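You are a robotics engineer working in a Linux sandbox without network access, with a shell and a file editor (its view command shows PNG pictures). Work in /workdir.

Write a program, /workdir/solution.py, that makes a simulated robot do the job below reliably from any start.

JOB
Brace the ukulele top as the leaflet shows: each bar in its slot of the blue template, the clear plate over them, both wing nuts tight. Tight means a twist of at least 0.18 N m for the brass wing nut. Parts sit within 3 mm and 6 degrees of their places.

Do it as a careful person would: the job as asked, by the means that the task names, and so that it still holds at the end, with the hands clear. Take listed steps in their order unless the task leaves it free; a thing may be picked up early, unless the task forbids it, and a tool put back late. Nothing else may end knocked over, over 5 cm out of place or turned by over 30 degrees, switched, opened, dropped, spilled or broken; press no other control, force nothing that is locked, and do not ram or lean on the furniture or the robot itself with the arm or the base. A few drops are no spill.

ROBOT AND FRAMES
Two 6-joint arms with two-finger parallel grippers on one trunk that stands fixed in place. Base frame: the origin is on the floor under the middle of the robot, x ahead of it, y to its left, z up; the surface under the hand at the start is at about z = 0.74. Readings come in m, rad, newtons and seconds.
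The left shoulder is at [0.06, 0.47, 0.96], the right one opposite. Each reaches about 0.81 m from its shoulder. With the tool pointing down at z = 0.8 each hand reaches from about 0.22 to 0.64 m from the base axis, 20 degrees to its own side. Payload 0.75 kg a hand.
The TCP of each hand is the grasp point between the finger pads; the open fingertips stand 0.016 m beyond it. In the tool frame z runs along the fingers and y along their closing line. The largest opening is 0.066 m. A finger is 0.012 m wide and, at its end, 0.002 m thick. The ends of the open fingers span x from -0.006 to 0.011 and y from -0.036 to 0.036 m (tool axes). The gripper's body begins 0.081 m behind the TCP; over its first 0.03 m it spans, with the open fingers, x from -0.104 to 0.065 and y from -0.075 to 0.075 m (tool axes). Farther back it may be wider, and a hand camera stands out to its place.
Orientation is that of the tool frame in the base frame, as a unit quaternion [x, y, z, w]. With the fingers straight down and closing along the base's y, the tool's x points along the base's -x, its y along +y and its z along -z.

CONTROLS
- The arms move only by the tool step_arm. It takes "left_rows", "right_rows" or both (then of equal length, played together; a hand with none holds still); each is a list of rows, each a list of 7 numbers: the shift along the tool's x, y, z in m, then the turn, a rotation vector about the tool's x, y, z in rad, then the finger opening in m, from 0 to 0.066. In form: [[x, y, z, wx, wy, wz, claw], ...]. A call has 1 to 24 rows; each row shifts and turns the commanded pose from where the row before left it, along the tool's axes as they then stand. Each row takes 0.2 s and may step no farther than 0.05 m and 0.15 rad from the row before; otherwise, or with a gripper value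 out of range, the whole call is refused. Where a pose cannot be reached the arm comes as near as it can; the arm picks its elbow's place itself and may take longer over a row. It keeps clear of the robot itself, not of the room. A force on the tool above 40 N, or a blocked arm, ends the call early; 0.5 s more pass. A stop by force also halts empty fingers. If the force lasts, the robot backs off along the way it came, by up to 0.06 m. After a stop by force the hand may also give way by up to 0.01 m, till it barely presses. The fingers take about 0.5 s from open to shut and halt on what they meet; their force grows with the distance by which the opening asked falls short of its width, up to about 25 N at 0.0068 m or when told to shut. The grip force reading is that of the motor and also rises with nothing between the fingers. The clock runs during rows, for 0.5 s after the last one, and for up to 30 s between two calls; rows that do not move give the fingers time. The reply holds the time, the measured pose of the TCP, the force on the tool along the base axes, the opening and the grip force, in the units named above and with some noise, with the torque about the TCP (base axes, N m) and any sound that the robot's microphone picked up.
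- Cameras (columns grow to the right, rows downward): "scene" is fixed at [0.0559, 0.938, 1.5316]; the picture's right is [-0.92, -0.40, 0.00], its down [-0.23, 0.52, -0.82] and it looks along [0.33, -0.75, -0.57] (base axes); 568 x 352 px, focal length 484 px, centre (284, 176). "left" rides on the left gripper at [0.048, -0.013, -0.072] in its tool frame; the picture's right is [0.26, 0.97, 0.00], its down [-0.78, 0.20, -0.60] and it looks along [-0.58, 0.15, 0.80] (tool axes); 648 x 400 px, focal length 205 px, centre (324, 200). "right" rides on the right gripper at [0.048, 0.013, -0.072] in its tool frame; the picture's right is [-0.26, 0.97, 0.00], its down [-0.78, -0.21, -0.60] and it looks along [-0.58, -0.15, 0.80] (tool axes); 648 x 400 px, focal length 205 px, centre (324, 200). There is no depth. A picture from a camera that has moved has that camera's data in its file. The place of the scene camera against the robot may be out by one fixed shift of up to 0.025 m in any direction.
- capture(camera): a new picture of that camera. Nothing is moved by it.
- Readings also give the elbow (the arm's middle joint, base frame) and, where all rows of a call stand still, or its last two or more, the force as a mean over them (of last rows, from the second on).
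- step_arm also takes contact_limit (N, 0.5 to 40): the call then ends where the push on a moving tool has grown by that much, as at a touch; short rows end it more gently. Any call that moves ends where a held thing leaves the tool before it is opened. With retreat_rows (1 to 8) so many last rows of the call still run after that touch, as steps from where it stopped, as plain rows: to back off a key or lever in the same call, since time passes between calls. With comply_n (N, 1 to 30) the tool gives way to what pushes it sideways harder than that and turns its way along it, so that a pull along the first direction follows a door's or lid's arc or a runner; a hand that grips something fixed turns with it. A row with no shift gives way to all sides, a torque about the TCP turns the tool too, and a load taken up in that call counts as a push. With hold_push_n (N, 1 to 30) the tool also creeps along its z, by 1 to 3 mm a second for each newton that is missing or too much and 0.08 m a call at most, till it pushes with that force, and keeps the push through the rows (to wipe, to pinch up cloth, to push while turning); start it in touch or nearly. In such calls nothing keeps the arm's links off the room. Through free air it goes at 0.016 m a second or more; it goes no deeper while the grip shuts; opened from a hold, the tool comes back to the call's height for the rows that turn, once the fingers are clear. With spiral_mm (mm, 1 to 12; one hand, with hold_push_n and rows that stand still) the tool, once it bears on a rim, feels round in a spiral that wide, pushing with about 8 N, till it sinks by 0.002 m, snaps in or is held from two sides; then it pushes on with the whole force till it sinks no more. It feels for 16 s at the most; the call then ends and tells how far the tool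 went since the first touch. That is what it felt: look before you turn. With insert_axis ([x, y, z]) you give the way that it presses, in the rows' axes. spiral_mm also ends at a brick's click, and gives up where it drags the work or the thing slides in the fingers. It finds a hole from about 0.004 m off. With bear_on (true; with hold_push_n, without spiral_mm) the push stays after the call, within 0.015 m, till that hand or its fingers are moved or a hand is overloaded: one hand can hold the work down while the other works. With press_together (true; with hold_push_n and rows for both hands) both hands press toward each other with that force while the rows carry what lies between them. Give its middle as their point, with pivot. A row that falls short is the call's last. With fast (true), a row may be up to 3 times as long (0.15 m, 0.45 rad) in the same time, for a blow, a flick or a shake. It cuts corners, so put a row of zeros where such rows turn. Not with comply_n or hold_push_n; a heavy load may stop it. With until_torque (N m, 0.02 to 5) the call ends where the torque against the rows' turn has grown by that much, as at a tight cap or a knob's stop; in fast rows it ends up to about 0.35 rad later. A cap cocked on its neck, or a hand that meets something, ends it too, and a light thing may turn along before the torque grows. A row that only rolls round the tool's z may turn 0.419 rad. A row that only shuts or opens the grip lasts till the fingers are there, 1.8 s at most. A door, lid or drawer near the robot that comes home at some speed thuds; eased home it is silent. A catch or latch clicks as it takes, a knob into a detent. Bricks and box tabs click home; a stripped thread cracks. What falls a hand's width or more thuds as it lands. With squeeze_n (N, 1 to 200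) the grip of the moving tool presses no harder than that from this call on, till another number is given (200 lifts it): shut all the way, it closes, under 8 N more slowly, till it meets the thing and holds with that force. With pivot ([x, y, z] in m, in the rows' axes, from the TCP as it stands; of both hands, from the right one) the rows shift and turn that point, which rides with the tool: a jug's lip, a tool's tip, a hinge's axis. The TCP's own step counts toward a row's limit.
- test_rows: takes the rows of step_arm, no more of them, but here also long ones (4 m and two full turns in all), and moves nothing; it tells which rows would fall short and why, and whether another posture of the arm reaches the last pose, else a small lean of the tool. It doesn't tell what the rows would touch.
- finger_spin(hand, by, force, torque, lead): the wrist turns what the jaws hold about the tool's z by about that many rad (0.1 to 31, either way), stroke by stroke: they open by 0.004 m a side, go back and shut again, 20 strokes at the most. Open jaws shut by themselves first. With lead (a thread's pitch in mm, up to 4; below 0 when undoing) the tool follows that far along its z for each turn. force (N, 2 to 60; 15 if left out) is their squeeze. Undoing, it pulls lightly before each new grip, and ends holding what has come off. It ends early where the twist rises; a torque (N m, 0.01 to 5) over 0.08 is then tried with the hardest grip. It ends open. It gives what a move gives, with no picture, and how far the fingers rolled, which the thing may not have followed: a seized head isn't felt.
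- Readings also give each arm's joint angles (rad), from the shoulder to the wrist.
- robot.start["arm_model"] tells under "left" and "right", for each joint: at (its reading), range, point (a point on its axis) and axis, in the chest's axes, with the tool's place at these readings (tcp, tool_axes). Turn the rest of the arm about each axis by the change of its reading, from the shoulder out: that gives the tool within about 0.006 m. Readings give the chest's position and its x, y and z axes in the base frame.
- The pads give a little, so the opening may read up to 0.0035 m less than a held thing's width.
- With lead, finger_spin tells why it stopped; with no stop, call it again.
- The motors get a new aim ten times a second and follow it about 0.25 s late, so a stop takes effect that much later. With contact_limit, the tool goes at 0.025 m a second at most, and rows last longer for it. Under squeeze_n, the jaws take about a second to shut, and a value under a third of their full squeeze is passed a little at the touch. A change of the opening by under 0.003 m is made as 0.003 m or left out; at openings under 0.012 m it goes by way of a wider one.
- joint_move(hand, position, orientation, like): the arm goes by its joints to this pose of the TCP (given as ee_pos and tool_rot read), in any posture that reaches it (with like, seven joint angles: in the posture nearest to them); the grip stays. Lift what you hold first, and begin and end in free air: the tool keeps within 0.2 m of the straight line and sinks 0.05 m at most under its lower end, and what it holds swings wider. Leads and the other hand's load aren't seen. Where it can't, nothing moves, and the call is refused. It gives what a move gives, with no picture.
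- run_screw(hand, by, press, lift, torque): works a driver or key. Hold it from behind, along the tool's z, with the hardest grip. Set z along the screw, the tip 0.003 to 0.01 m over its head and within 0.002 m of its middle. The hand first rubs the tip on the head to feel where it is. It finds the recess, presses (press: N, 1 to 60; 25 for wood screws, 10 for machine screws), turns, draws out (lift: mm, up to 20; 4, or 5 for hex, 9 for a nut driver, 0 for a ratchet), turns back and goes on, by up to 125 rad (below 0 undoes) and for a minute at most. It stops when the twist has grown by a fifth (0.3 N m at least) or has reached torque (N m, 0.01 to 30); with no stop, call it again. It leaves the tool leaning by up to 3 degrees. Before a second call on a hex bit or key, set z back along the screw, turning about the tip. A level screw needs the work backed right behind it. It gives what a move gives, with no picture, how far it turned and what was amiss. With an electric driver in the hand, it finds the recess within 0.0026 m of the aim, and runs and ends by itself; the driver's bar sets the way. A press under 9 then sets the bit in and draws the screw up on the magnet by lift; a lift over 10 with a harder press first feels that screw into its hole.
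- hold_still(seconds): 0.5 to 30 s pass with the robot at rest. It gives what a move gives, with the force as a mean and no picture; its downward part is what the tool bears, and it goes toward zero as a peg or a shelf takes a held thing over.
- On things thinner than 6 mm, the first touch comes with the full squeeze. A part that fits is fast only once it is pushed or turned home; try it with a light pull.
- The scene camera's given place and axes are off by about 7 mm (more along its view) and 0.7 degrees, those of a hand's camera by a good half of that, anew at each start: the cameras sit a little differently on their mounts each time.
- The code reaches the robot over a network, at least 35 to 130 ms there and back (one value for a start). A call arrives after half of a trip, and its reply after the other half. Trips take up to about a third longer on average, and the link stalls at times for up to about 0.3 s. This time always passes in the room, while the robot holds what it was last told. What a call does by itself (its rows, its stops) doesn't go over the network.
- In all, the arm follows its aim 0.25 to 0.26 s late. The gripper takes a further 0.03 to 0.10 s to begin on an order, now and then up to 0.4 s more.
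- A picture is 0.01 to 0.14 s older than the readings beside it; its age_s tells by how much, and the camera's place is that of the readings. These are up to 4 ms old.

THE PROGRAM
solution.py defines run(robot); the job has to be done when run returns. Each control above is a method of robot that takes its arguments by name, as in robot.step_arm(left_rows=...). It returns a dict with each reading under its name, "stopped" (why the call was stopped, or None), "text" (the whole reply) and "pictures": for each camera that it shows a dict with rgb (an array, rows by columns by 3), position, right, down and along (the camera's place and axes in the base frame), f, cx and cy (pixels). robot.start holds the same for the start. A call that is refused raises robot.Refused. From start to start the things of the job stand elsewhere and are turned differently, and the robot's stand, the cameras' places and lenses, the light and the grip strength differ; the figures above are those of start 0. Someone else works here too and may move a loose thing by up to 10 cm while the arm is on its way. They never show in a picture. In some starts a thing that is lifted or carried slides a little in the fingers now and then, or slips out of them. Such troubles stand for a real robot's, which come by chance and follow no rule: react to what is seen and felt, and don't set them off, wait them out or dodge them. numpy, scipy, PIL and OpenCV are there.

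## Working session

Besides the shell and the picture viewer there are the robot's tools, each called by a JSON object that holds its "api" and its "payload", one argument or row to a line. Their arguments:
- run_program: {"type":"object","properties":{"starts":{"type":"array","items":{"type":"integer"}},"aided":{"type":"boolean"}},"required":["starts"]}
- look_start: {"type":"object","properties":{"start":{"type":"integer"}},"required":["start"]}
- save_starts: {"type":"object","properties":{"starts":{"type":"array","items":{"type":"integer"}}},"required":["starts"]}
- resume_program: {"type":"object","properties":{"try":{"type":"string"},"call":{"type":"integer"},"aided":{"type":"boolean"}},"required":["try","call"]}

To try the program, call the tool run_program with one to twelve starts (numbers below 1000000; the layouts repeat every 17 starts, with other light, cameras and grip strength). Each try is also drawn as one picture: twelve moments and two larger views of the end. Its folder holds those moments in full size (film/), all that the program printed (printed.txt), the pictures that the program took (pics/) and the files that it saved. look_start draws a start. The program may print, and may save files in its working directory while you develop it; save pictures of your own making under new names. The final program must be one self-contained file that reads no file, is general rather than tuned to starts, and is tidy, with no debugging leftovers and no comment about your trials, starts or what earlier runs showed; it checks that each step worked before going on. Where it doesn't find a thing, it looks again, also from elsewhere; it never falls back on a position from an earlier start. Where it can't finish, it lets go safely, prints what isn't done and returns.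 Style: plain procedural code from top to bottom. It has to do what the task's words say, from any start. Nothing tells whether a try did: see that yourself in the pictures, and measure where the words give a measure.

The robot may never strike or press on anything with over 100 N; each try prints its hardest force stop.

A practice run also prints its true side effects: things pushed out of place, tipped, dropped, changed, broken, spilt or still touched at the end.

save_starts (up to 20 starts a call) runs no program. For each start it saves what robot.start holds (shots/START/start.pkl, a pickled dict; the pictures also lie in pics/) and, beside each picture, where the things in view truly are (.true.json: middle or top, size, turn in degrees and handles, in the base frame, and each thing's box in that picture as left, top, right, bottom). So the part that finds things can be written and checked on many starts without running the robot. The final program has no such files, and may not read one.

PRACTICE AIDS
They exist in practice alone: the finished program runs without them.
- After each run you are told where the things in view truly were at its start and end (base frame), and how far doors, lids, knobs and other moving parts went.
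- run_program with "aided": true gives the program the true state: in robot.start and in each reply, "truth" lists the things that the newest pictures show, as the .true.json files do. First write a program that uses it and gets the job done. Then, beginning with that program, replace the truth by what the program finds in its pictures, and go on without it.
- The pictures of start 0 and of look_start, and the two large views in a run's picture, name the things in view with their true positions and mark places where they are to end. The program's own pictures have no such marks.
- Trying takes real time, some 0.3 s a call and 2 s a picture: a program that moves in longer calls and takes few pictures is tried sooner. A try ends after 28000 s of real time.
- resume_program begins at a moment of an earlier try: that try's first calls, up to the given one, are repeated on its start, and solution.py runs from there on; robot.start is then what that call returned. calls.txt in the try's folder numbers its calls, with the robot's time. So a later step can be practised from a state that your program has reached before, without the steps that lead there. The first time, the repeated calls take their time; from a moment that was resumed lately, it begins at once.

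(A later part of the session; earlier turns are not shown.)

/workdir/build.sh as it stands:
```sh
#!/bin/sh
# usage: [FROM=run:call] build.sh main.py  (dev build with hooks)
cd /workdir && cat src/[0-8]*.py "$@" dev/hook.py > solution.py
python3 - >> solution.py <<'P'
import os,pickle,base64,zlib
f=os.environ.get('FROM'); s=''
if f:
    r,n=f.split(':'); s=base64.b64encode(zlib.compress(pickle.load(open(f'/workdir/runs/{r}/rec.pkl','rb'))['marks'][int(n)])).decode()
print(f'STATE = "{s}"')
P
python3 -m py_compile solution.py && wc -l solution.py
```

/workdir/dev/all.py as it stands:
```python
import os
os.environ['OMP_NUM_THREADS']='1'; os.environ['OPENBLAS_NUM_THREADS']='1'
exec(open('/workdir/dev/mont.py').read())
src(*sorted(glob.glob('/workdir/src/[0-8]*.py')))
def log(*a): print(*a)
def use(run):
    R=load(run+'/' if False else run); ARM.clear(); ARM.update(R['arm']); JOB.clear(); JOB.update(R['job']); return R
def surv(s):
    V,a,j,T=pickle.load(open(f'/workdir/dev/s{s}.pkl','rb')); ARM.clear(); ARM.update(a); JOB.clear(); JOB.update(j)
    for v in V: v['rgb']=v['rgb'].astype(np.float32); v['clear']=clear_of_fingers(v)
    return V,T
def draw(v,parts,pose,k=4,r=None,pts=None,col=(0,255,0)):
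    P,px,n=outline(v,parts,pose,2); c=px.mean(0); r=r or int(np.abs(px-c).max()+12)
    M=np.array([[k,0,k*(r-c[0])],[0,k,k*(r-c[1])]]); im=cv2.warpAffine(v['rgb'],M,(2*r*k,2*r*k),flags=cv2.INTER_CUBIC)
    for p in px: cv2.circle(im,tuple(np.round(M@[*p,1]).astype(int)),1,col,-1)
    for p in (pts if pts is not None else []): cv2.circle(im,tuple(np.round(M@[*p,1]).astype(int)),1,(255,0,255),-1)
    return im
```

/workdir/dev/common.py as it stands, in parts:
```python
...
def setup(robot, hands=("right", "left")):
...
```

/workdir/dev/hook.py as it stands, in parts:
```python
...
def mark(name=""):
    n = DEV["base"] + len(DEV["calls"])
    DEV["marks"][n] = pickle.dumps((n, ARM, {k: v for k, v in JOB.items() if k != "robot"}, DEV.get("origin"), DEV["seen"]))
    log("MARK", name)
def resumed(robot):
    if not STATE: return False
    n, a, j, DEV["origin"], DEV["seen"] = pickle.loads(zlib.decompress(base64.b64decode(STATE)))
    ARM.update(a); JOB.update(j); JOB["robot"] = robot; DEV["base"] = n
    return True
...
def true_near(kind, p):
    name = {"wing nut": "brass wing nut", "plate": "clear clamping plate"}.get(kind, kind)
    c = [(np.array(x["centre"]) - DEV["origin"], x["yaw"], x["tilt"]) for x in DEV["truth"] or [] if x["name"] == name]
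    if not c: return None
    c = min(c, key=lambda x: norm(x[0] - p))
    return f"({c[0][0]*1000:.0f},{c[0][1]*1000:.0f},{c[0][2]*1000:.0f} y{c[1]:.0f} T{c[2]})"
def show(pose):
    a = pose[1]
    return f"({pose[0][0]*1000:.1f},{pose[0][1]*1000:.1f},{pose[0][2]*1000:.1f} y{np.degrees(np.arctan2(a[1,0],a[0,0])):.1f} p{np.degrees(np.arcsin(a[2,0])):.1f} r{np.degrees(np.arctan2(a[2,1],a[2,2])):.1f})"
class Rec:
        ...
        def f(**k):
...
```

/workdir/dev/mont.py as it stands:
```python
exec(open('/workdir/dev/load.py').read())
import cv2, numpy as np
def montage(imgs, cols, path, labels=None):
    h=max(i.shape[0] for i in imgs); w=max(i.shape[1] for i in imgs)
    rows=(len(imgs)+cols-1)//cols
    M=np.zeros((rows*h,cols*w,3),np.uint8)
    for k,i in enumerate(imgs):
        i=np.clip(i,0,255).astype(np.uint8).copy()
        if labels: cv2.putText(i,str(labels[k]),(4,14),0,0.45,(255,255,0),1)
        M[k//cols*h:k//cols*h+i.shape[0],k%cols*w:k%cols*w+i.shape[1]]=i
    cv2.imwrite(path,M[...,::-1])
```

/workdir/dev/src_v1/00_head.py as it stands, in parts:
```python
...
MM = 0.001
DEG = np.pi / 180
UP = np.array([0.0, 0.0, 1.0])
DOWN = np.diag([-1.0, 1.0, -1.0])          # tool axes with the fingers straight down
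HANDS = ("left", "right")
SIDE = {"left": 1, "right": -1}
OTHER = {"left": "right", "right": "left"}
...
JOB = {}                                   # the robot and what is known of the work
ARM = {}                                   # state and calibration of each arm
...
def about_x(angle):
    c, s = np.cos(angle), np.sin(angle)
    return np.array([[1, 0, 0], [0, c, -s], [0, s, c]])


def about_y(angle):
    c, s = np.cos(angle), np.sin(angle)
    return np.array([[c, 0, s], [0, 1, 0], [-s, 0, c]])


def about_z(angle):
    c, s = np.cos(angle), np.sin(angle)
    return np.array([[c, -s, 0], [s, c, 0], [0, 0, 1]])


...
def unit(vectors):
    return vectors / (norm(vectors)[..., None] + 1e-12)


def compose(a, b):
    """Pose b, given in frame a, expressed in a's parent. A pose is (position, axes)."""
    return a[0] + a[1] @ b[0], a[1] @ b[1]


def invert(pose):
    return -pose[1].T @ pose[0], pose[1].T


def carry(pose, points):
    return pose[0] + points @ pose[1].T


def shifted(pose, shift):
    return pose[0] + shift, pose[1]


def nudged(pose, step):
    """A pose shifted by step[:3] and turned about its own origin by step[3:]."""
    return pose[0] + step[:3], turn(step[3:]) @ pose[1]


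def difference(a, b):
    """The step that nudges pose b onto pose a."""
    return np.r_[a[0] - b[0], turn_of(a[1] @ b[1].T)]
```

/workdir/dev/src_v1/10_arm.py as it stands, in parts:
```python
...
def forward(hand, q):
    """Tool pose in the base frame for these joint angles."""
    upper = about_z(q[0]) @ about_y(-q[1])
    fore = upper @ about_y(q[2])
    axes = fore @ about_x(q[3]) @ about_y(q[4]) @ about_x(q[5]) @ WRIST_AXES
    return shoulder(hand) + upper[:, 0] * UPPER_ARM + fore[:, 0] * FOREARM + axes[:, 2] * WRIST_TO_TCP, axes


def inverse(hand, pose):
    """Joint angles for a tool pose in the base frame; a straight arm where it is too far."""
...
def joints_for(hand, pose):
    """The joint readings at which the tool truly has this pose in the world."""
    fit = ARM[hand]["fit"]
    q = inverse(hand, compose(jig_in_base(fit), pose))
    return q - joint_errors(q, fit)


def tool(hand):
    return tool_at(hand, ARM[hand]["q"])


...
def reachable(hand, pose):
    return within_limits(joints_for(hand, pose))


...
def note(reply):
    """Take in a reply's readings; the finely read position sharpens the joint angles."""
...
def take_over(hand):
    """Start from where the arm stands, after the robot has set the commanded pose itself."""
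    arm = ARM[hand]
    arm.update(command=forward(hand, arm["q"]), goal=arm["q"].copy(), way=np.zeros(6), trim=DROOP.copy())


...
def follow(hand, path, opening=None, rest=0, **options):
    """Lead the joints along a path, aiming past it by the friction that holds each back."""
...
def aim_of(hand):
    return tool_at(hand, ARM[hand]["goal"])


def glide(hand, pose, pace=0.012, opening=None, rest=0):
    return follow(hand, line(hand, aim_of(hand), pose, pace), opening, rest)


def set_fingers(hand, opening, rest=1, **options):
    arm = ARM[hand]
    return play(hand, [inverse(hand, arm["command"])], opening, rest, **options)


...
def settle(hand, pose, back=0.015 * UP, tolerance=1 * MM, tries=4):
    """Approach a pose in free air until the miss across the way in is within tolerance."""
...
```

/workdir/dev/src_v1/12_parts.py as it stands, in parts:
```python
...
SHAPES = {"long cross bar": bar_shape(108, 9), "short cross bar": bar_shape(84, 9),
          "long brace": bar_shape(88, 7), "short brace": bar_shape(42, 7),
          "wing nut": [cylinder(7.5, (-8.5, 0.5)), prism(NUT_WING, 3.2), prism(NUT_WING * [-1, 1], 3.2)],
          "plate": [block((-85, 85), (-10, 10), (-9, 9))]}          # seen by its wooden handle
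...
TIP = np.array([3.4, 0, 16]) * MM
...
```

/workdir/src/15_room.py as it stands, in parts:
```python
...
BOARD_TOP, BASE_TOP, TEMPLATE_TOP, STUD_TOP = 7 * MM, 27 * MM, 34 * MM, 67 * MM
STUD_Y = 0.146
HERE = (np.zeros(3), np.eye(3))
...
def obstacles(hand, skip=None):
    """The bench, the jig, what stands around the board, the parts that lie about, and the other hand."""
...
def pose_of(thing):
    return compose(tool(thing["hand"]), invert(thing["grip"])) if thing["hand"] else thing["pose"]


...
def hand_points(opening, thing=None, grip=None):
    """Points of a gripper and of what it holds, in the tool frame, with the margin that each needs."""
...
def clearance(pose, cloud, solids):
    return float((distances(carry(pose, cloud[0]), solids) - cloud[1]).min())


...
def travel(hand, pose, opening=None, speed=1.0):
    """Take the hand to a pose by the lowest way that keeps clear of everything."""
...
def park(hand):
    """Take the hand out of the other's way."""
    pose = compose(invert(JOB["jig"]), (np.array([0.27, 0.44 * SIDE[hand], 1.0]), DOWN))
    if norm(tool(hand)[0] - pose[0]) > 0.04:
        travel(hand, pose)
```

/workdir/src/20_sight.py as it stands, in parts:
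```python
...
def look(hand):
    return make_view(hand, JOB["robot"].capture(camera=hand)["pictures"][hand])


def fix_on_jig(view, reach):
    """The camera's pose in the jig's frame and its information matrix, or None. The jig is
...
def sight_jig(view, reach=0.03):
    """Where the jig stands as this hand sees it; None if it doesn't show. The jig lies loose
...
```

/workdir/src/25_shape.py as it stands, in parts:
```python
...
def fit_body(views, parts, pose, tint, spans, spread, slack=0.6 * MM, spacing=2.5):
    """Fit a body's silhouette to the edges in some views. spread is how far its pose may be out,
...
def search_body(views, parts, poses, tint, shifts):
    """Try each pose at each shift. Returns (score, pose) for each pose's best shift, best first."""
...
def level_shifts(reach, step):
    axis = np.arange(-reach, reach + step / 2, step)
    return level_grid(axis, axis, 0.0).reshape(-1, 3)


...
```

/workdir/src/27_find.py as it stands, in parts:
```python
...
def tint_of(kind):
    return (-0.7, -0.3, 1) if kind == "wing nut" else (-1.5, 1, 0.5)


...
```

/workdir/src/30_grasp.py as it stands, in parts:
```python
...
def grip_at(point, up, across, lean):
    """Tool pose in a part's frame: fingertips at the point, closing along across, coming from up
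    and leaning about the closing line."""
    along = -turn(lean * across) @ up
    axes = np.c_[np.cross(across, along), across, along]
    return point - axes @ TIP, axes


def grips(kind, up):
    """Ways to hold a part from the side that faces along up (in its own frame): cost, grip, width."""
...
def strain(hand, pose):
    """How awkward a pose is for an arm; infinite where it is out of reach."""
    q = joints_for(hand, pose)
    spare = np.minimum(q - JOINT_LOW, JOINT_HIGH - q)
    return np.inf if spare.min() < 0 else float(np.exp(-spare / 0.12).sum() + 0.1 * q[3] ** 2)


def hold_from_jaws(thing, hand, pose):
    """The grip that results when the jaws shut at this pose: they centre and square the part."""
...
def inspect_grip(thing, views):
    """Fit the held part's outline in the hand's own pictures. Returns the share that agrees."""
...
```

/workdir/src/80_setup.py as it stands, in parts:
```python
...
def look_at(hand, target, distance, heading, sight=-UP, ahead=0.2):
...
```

```bash
cd /workdir && cat > dev/exp8.py <<'E'
def resync(h):
    p = forward(h, ARM[h]["q"])
    note(JOB["robot"].joint_move(hand=h, position=list(map(float, p[0])), orientation=list(map(float, Rotation.from_matrix(p[1]).as_quat()))))
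    take_over(h)

def plate_grips(end):
    found = []
    for offset in ((-74, 74) if end else np.arange(-60, 61, 10)):
        for lean in np.arange(-48, 49, 6) * DEG:
            for roll in np.arange(-28, 29, 4) * DEG:
                for flip in (1, -1):
                    opening = 0.020 * np.cos(roll) + 0.018 * abs(np.sin(roll)) + 0.012
                    point = np.array([offset * MM, 0, -6 * MM + 5 * MM * abs(np.sin(lean)) + opening / 2 * abs(np.sin(roll))])
                    r = about_x(roll)
                    cost = 0.7 * lean ** 2 + (roll / 0.25) ** 2 + (0 if end else (offset / 28) ** 2)
                    found.append((cost, grip_at(point, r @ UP, flip * r[:, 1], lean), opening, (offset, round(lean / DEG), round(roll / DEG), flip)))
    return sorted(found, key=lambda f: f[0])

def plate_plan(plate, end, hands=HANDS):
    best = (np.inf,)
    for cost, grip, opening, d in plate_grips(end):
        if cost > best[0]: break
        for h in hands:
            pose = compose(plate["pose"], grip)
            c = cost + 0.5 * strain(h, pose)
            if c < best[0] and reachable(h, shifted(pose, 0.04 * UP)) and clearance(pose, hand_points(opening), obstacles(h, plate)) > -0.5 * MM:
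                if end or reachable(h, compose((np.array([0, 0, 0.08]), plate["pose"][1]), grip)): best = (c, h, grip, opening, d)
    return best

def find_plate(h, plate):
    views = [v for v in (look_at(h, plate["pose"][0] + [0, 0.03 * SIDE[h], 0], 0.2, a) for a in (0,)) if v]
    sc, p = search_body(views, SHAPES["plate"], [nudged(plate["pose"], np.r_[0, 0, 0, 0, 0, a * DEG]) for a in range(-8, 9, 2)], tint_of("plate"), level_shifts(15 * MM, 1 * MM))[0]
    p, share, _ = fit_body(views, SHAPES["plate"], p, tint_of("plate"), (4, 3, 2, 2), np.array([6 * MM, 6 * MM, 0.5 * MM, 0.2 * DEG, 0.2 * DEG, 6 * DEG]), slack=0.1 * MM)
    log("plate seen", sc, show(p), share, true_near("plate", p[0]))
    if share > 0.5: plate["pose"] = p

def take(h, thing, grip, opening):
    pose = compose(thing["pose"], grip)
    travel(h, shifted(pose, 0.04 * UP), opening)
    look(h)
    settle(h, shifted(pose, 0.018 * UP), tolerance=1.5 * MM)
    glide(h, pose, 0.003)
    log("at grasp", difference(pose, tool(h)) * 1000)
    set_fingers(h, 0)
    log("gap", ARM[h]["gap"] * 1000, difference(pose, tool(h)) * 1000)
    thing.update(hand=h, grip=hold_from_jaws(thing, h, tool(h)))
    look(h); log("  shut", true_near(thing["kind"], thing["pose"][0]))
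    return pose

def fixed(v):
    fix = fix_on_jig(v, 0.03)
    log("fix", v["hand"], None if fix is None else difference(compose(JOB["place"], fix[0]), v["camera"]) * 1000)
    if fix is not None: v["camera"] = compose(JOB["place"], fix[0])
    return v

def watch_plate(h, plate, broad):
    o = OTHER[h]; p = pose_of(plate); views = []
    for sight in ([0.75, -0.35 * SIDE[o], -0.8], [-0.1, -0.5 * SIDE[o], -1])[:1 + broad]:
        v = look_at(o, np.array([0, 0.03 * SIDE[o], 0.07]), 0.17, 0 if sight[0] > 0.5 else -SIDE[o] * np.pi / 2, unit(np.array(sight))) if broad else look(o)
        if v: views.append(fixed(v))
    views.append(fixed(look(h)))
    p = pose_of(plate); g = tool(h); pivot = carry(g, TIP * 0.5)
    if broad:
        cands = [(pivot + R @ (p[0] - pivot), R @ p[1]) for R in (about_x(a * DEG) @ about_y(b * DEG) for a in range(-15, 16, 3) for b in range(-24, 25, 8))]
        ax = np.arange(-4, 5, 2) * MM
        sc, p = search_body(views, SHAPES["plate"], cands, tint_of("plate"), np.stack(np.meshgrid(ax, ax, ax), -1).reshape(-1, 3))[0]
    q, share, info = fit_body(views, SHAPES["plate"], p, tint_of("plate"), (5, 4, 3, 2, 2), np.array([4 * MM] * 3 + [4 * DEG, 6 * DEG, 2 * DEG]), slack=0.3 * MM)
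    log("watch", show(pose_of(plate)), "->", show(q), share, true_near("plate", q[0]), true_near("bracing jig", q[0]), np.sqrt(np.diag(np.linalg.inv(info + np.eye(6)))) * 1000)
    if share > 0.5 and plate["hand"]: plate["grip"] = compose(invert(q), g)
    return q

def do_plate(variant):
    plate = next(t for t in JOB["things"] if t["kind"] == "plate")
    c, h, grip, opening, d = plate_plan(plate, False); log("plan", c, h, d)
    if c > 3.5 and variant:
        c, h, grip, opening, d = plate_plan(plate, True); log("drag plan", c, h, d)
        park(OTHER[h]); find_plate(h, plate)
        pose = take(h, plate, grip, opening)
        shift = np.array([-0.022, 0.065 * SIDE[h], 0.001])
        glide(h, shifted(pose, shift), 0.005)
        set_fingers(h, opening); plate.update(hand=None, pose=shifted(plate["pose"], shift * [1, 1, 0]))
        glide(h, shifted(pose, shift + 0.04 * UP), 0.008)
        find_plate(h, plate)
        c, h, grip, opening, d = plate_plan(plate, False); log("plan", c, h, d)
    park(OTHER[h]); find_plate(h, plate)
    pose = take(h, plate, grip, opening)
    glide(h, shifted(pose, 0.03 * UP), 0.004); look(h); log("lifted", show(pose_of(plate)), true_near("plate", plate["pose"][0]), ARM[h]["gap"] * 1000)
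    glide(h, shifted(pose, 0.085 * UP), 0.006)
    heading = about_z(np.sign(plate["pose"][1][1, 0]) * np.pi / 2)
    def at(x, y, z): return compose(compose(JOB["place"], (np.array([x, y, 67 + 17 + z]) * MM, heading)), plate["grip"])
    glide(h, at(0, 0, 28), 0.01); look(h); log("over", show(pose_of(plate)), true_near("plate", plate["pose"][0]), ARM[h]["gap"] * 1000)
    mark("plate over")
    watch_plate(h, plate, 1)
    settle(h, at(0, 0, 12), 0.008 * UP, 1 * MM, 3); watch_plate(h, plate, 0)
    settle(h, at(0, 0, 3.5), 0.008 * UP, 0.6 * MM, 6); watch_plate(h, plate, 0)
    mark("plate aimed")
    G = plate["grip"]
    for z in (1.5, -0.5, -2.5, -5, -8): follow(h, [joints_for(h, at(0, 0, z))]); log("  down", show(pose_of(plate)), ARM[h]["force"])
    q = watch_plate(h, plate, 0); plate["grip"] = G
    ends = carry(q, np.array([[0.146, 0, -0.017], [-0.146, 0, -0.017]])); log("RESULT first", ends.ravel() * 1000)
    if ends[:, 2].max() > 0.064:
        set_fingers(h, 0.0207)
        follow(h, [joints_for(h, at(3 * np.sin(a), 2 * np.sin(a / 2), -1)) for a in np.arange(1, 21) * np.pi / 5])
        look(OTHER[h]); log("RESULT swept", true_near("plate", q[0]))
    else:
        glide(h, at(0, 0, -30), 0.004)
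    set_fingers(h, 0.03); plate.update(hand=None, pose=(np.array([0, 0, 0.051]), heading))
    glide(h, shifted(aim_of(h), 0.04 * UP), 0.008)
    look(h); r = true_near("plate", q[0]); log("RESULT free", r, true_near("bracing jig", q[0])); print("plate", d, r)
    mark("plate done")
    return ",4" in r.split(" ")[0][-5:]

def do_nut(spiral, own):
    robot = JOB["robot"]; h = "right"; arm = ARM[h]; park("left")
    opts = [(strain(h, compose(t["pose"], g)) + strain(h, shifted(compose(t["pose"], g), 0.04 * UP)), t, g) for t in JOB["things"] if t["kind"] == "wing nut" and t["tilt"] == 0 for c, g, w in grips("wing nut", UP) if c == 0]
    opts = [o for o in opts if o[0] < np.inf]
    if not opts: return log("no nut")
    _, nut, grip = min(opts, key=lambda o: o[0])
    travel(h, shifted(compose(nut["pose"], grip), 0.035 * UP), 0.03)
    v = look(h); K = "wing nut"
    sc, p = search_body([v], SHAPES[K], [nudged(nut["pose"], np.r_[0, 0, 0, 0, 0, a * DEG]) for a in (-6, 0, 6)], tint_of(K), level_shifts(6 * MM, 0.75 * MM))[0]
    p, share, _ = fit_body([v], SHAPES[K], p, tint_of(K), (4, 3, 2, 2), np.array([6 * MM, 6 * MM, 0.5 * MM, 1 * DEG, 1 * DEG, 8 * DEG]), slack=0.1 * MM)
    log("hover", sc, show(p), share, true_near(K, p[0]))
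    if share > 0.5: nut["pose"] = p
    pose = take(h, nut, grip, 0.027)
    glide(h, shifted(pose, 0.04 * UP), 0.008); inspect_grip(nut, [look(h)])
    log("in hand", show(invert(nut["grip"])), show(pose_of(nut)), true_near(K, pose_of(nut)[0]))
    G = nut["grip"]
    def at(z, yaw, jig): return compose(jig, (np.array([0, -STUD_Y, STUD_TOP + (8.5 + z) * MM]), about_z(yaw)))
    yaw = min(np.arange(0, 360, 10) * DEG, key=lambda a: abs(joints_for(h, compose(at(0, a, HERE), G))[5] - 0.0))
    travel(h, compose(at(14, yaw + 1.5, JOB["place"]), G)); v = look(h); inspect_grip(nut, [v]); j = sight_jig(v); log("jig", j and show(j))
    travel(h, compose(at(14, yaw, JOB["place"]), G)); v = look(h); inspect_grip(nut, [v]); jig = sight_jig(v) or JOB["place"]; log("jig", show(jig))
    look_at("left", np.array([0, -0.12, 0.07]), 0.16, -np.pi / 2, unit(np.array([0.2, -1, -0.8])), 0.3)
    G = nut["grip"]
    settle(h, compose(at(3, yaw, jig), G), 0.008 * UP, 0.6 * MM, 6)
    def res(tag):
        look("left"); t = true_near(K, np.array([0, -STUD_Y, 0.07])); look(h)
        log("NUT", tag, show(compose(invert(jig), compose(tool(h), invert(G)))), t, true_near("bracing jig", np.zeros(3)), round(arm["gap"] * 1000, 1), round(arm["q"][5], 2), arm["force"], arm["torque"])
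    res("above"); mark("nut aimed")
    follow(h, [joints_for(h, compose(at(z, yaw, jig), G)) for z in (1.5, 0, -1.5, -3)]); res("touch")
    if spiral: note(robot.step_arm(right_rows=[[0, 0, 0, 0, 0, 0, 0]] * 3, hold_push_n=6, spiral_mm=4)); res("spiral")
    else: note(robot.step_arm(right_rows=[[0, 0, 0, 0, 0, 0, 0]] * 8, hold_push_n=4)); res("push")
    mark("nut on")
    if own:
        for k in range(8):
            note(robot.step_arm(right_rows=[[0, 0, 0, 0, 0, np.pi / 8, 0]] * (4 if k == 0 else 8), until_torque=0.25)); res("stroke")
            note(robot.step_arm(right_rows=[[0, 0, 0, 0, 0, 0, 0.044]] + [[0, 0, 0, 0, 0, -np.pi / 8, 0.044]] * 8 + [[0, 0, 0.0005, 0, 0, 0, 0.044]] + [[0, 0, 0, 0, 0, 0, 0]]))
    else:
        note(robot.finger_spin(hand=h, by=6.3, lead=1.0, force=15)); res("spin")
    for k in range(3):
        o = note(robot.finger_spin(hand=h, by=31, lead=1.0, force=20, torque=0.25)); res("spin")
    note(robot.step_arm(right_rows=[[0, 0, 0, 0, 0, 0, 0.03]] + [[0, 0, -0.01, 0, 0, 0, 0.03]] * 4)); res("free")

def run(robot):
    if not resumed(robot): setup(robot)
    v = int(robot.start["pictures"]["left"]["rgb"].sum()); log("variant", v % 2, v // 2 % 2, v // 4 % 2)
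    if do_plate(v % 2): do_nut(v // 2 % 2, v // 4 % 2)
E
./build.sh dev/common.py dev/exp8.py && cat > dev/t3.py <<'E'
exec(open('/workdir/dev/all.py').read())
src('/workdir/dev/exp8.py')
for s in (1,2,4,5,6,7,8,9,13,14):
    V,T=surv(s)
    for h in HANDS: ARM[h]['q']=inverse(h,(np.array([0.27,0.44*SIDE[h],1.0]),DOWN))
    plate=dict(kind='plate',pose=(np.array([.175,0,.024]),about_z(np.pi/2)),hand=None); JOB['things']=[plate]; JOB.setdefault('place',HERE)
    t=time.time(); a=plate_plan(plate,False); b=plate_plan(plate,True)
    print(s,JOB['jig'][0],round(a[0],2),a[1::3],round(b[0],2),b[1::3],round(time.time()-t,1))
E
python3 dev/t3.py
```

```text
1292 solution.py
1 [ 0.43847669 -0.01132403  0.74      ] 5.66 ('right', (np.int64(-30), 30, -28, -1)) 2.55 ('right', (-74, 30, -20, -1)) 2.9
2 [0.4551812  0.09030228 0.74      ] 2.19 ('left', (np.int64(10), 36, -16, 1)) 1.02 ('left', (74, 30, -8, 1)) 1.9
4 [ 0.40746906 -0.11932499  0.74      ] 0.52 ('right', (np.int64(0), 24, -4, -1)) 0.24 ('right', (-74, 12, -4, -1)) 1.3
5 [0.41993322 0.01303725 0.74      ] 1.73 ('right', (np.int64(-10), 42, -12, -1)) 0.68 ('right', (-74, 30, -4, -1)) 1.6
6 [0.31047985 0.04345938 0.74      ] 0.17 ('left', (np.int64(0), 18, 0, 1)) 0.05 ('left', (74, 6, 0, 1)) 1.0
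7 [ 0.40444698 -0.03795198  0.74      ] 1.39 ('right', (np.int64(-10), 42, -8, -1)) 0.55 ('right', (-74, 30, -4, -1)) 1.4
8 [ 0.37112646 -0.0539253   0.74      ] 0.29 ('right', (np.int64(0), 24, 0, -1)) 0.1 ('right', (-74, 12, 0, -1)) 1.1
9 [0.48181302 0.0907407  0.74      ] 1.94 ('left', (np.int64(0), 30, -16, 1)) 0.81 ('left', (74, 24, -8, 1)) 1.7
13 [ 0.37012842 -0.00635337  0.74      ] 0.52 ('right', (np.int64(0), 30, -4, -1)) 0.2 ('right', (-74, 18, 0, -1)) 1.1
14 [0.40779686 0.09199788 0.74      ] 0.74 ('left', (np.int64(0), 36, -4, 1)) 0.31 ('left', (74, 18, -4, 1)) 1.2
```

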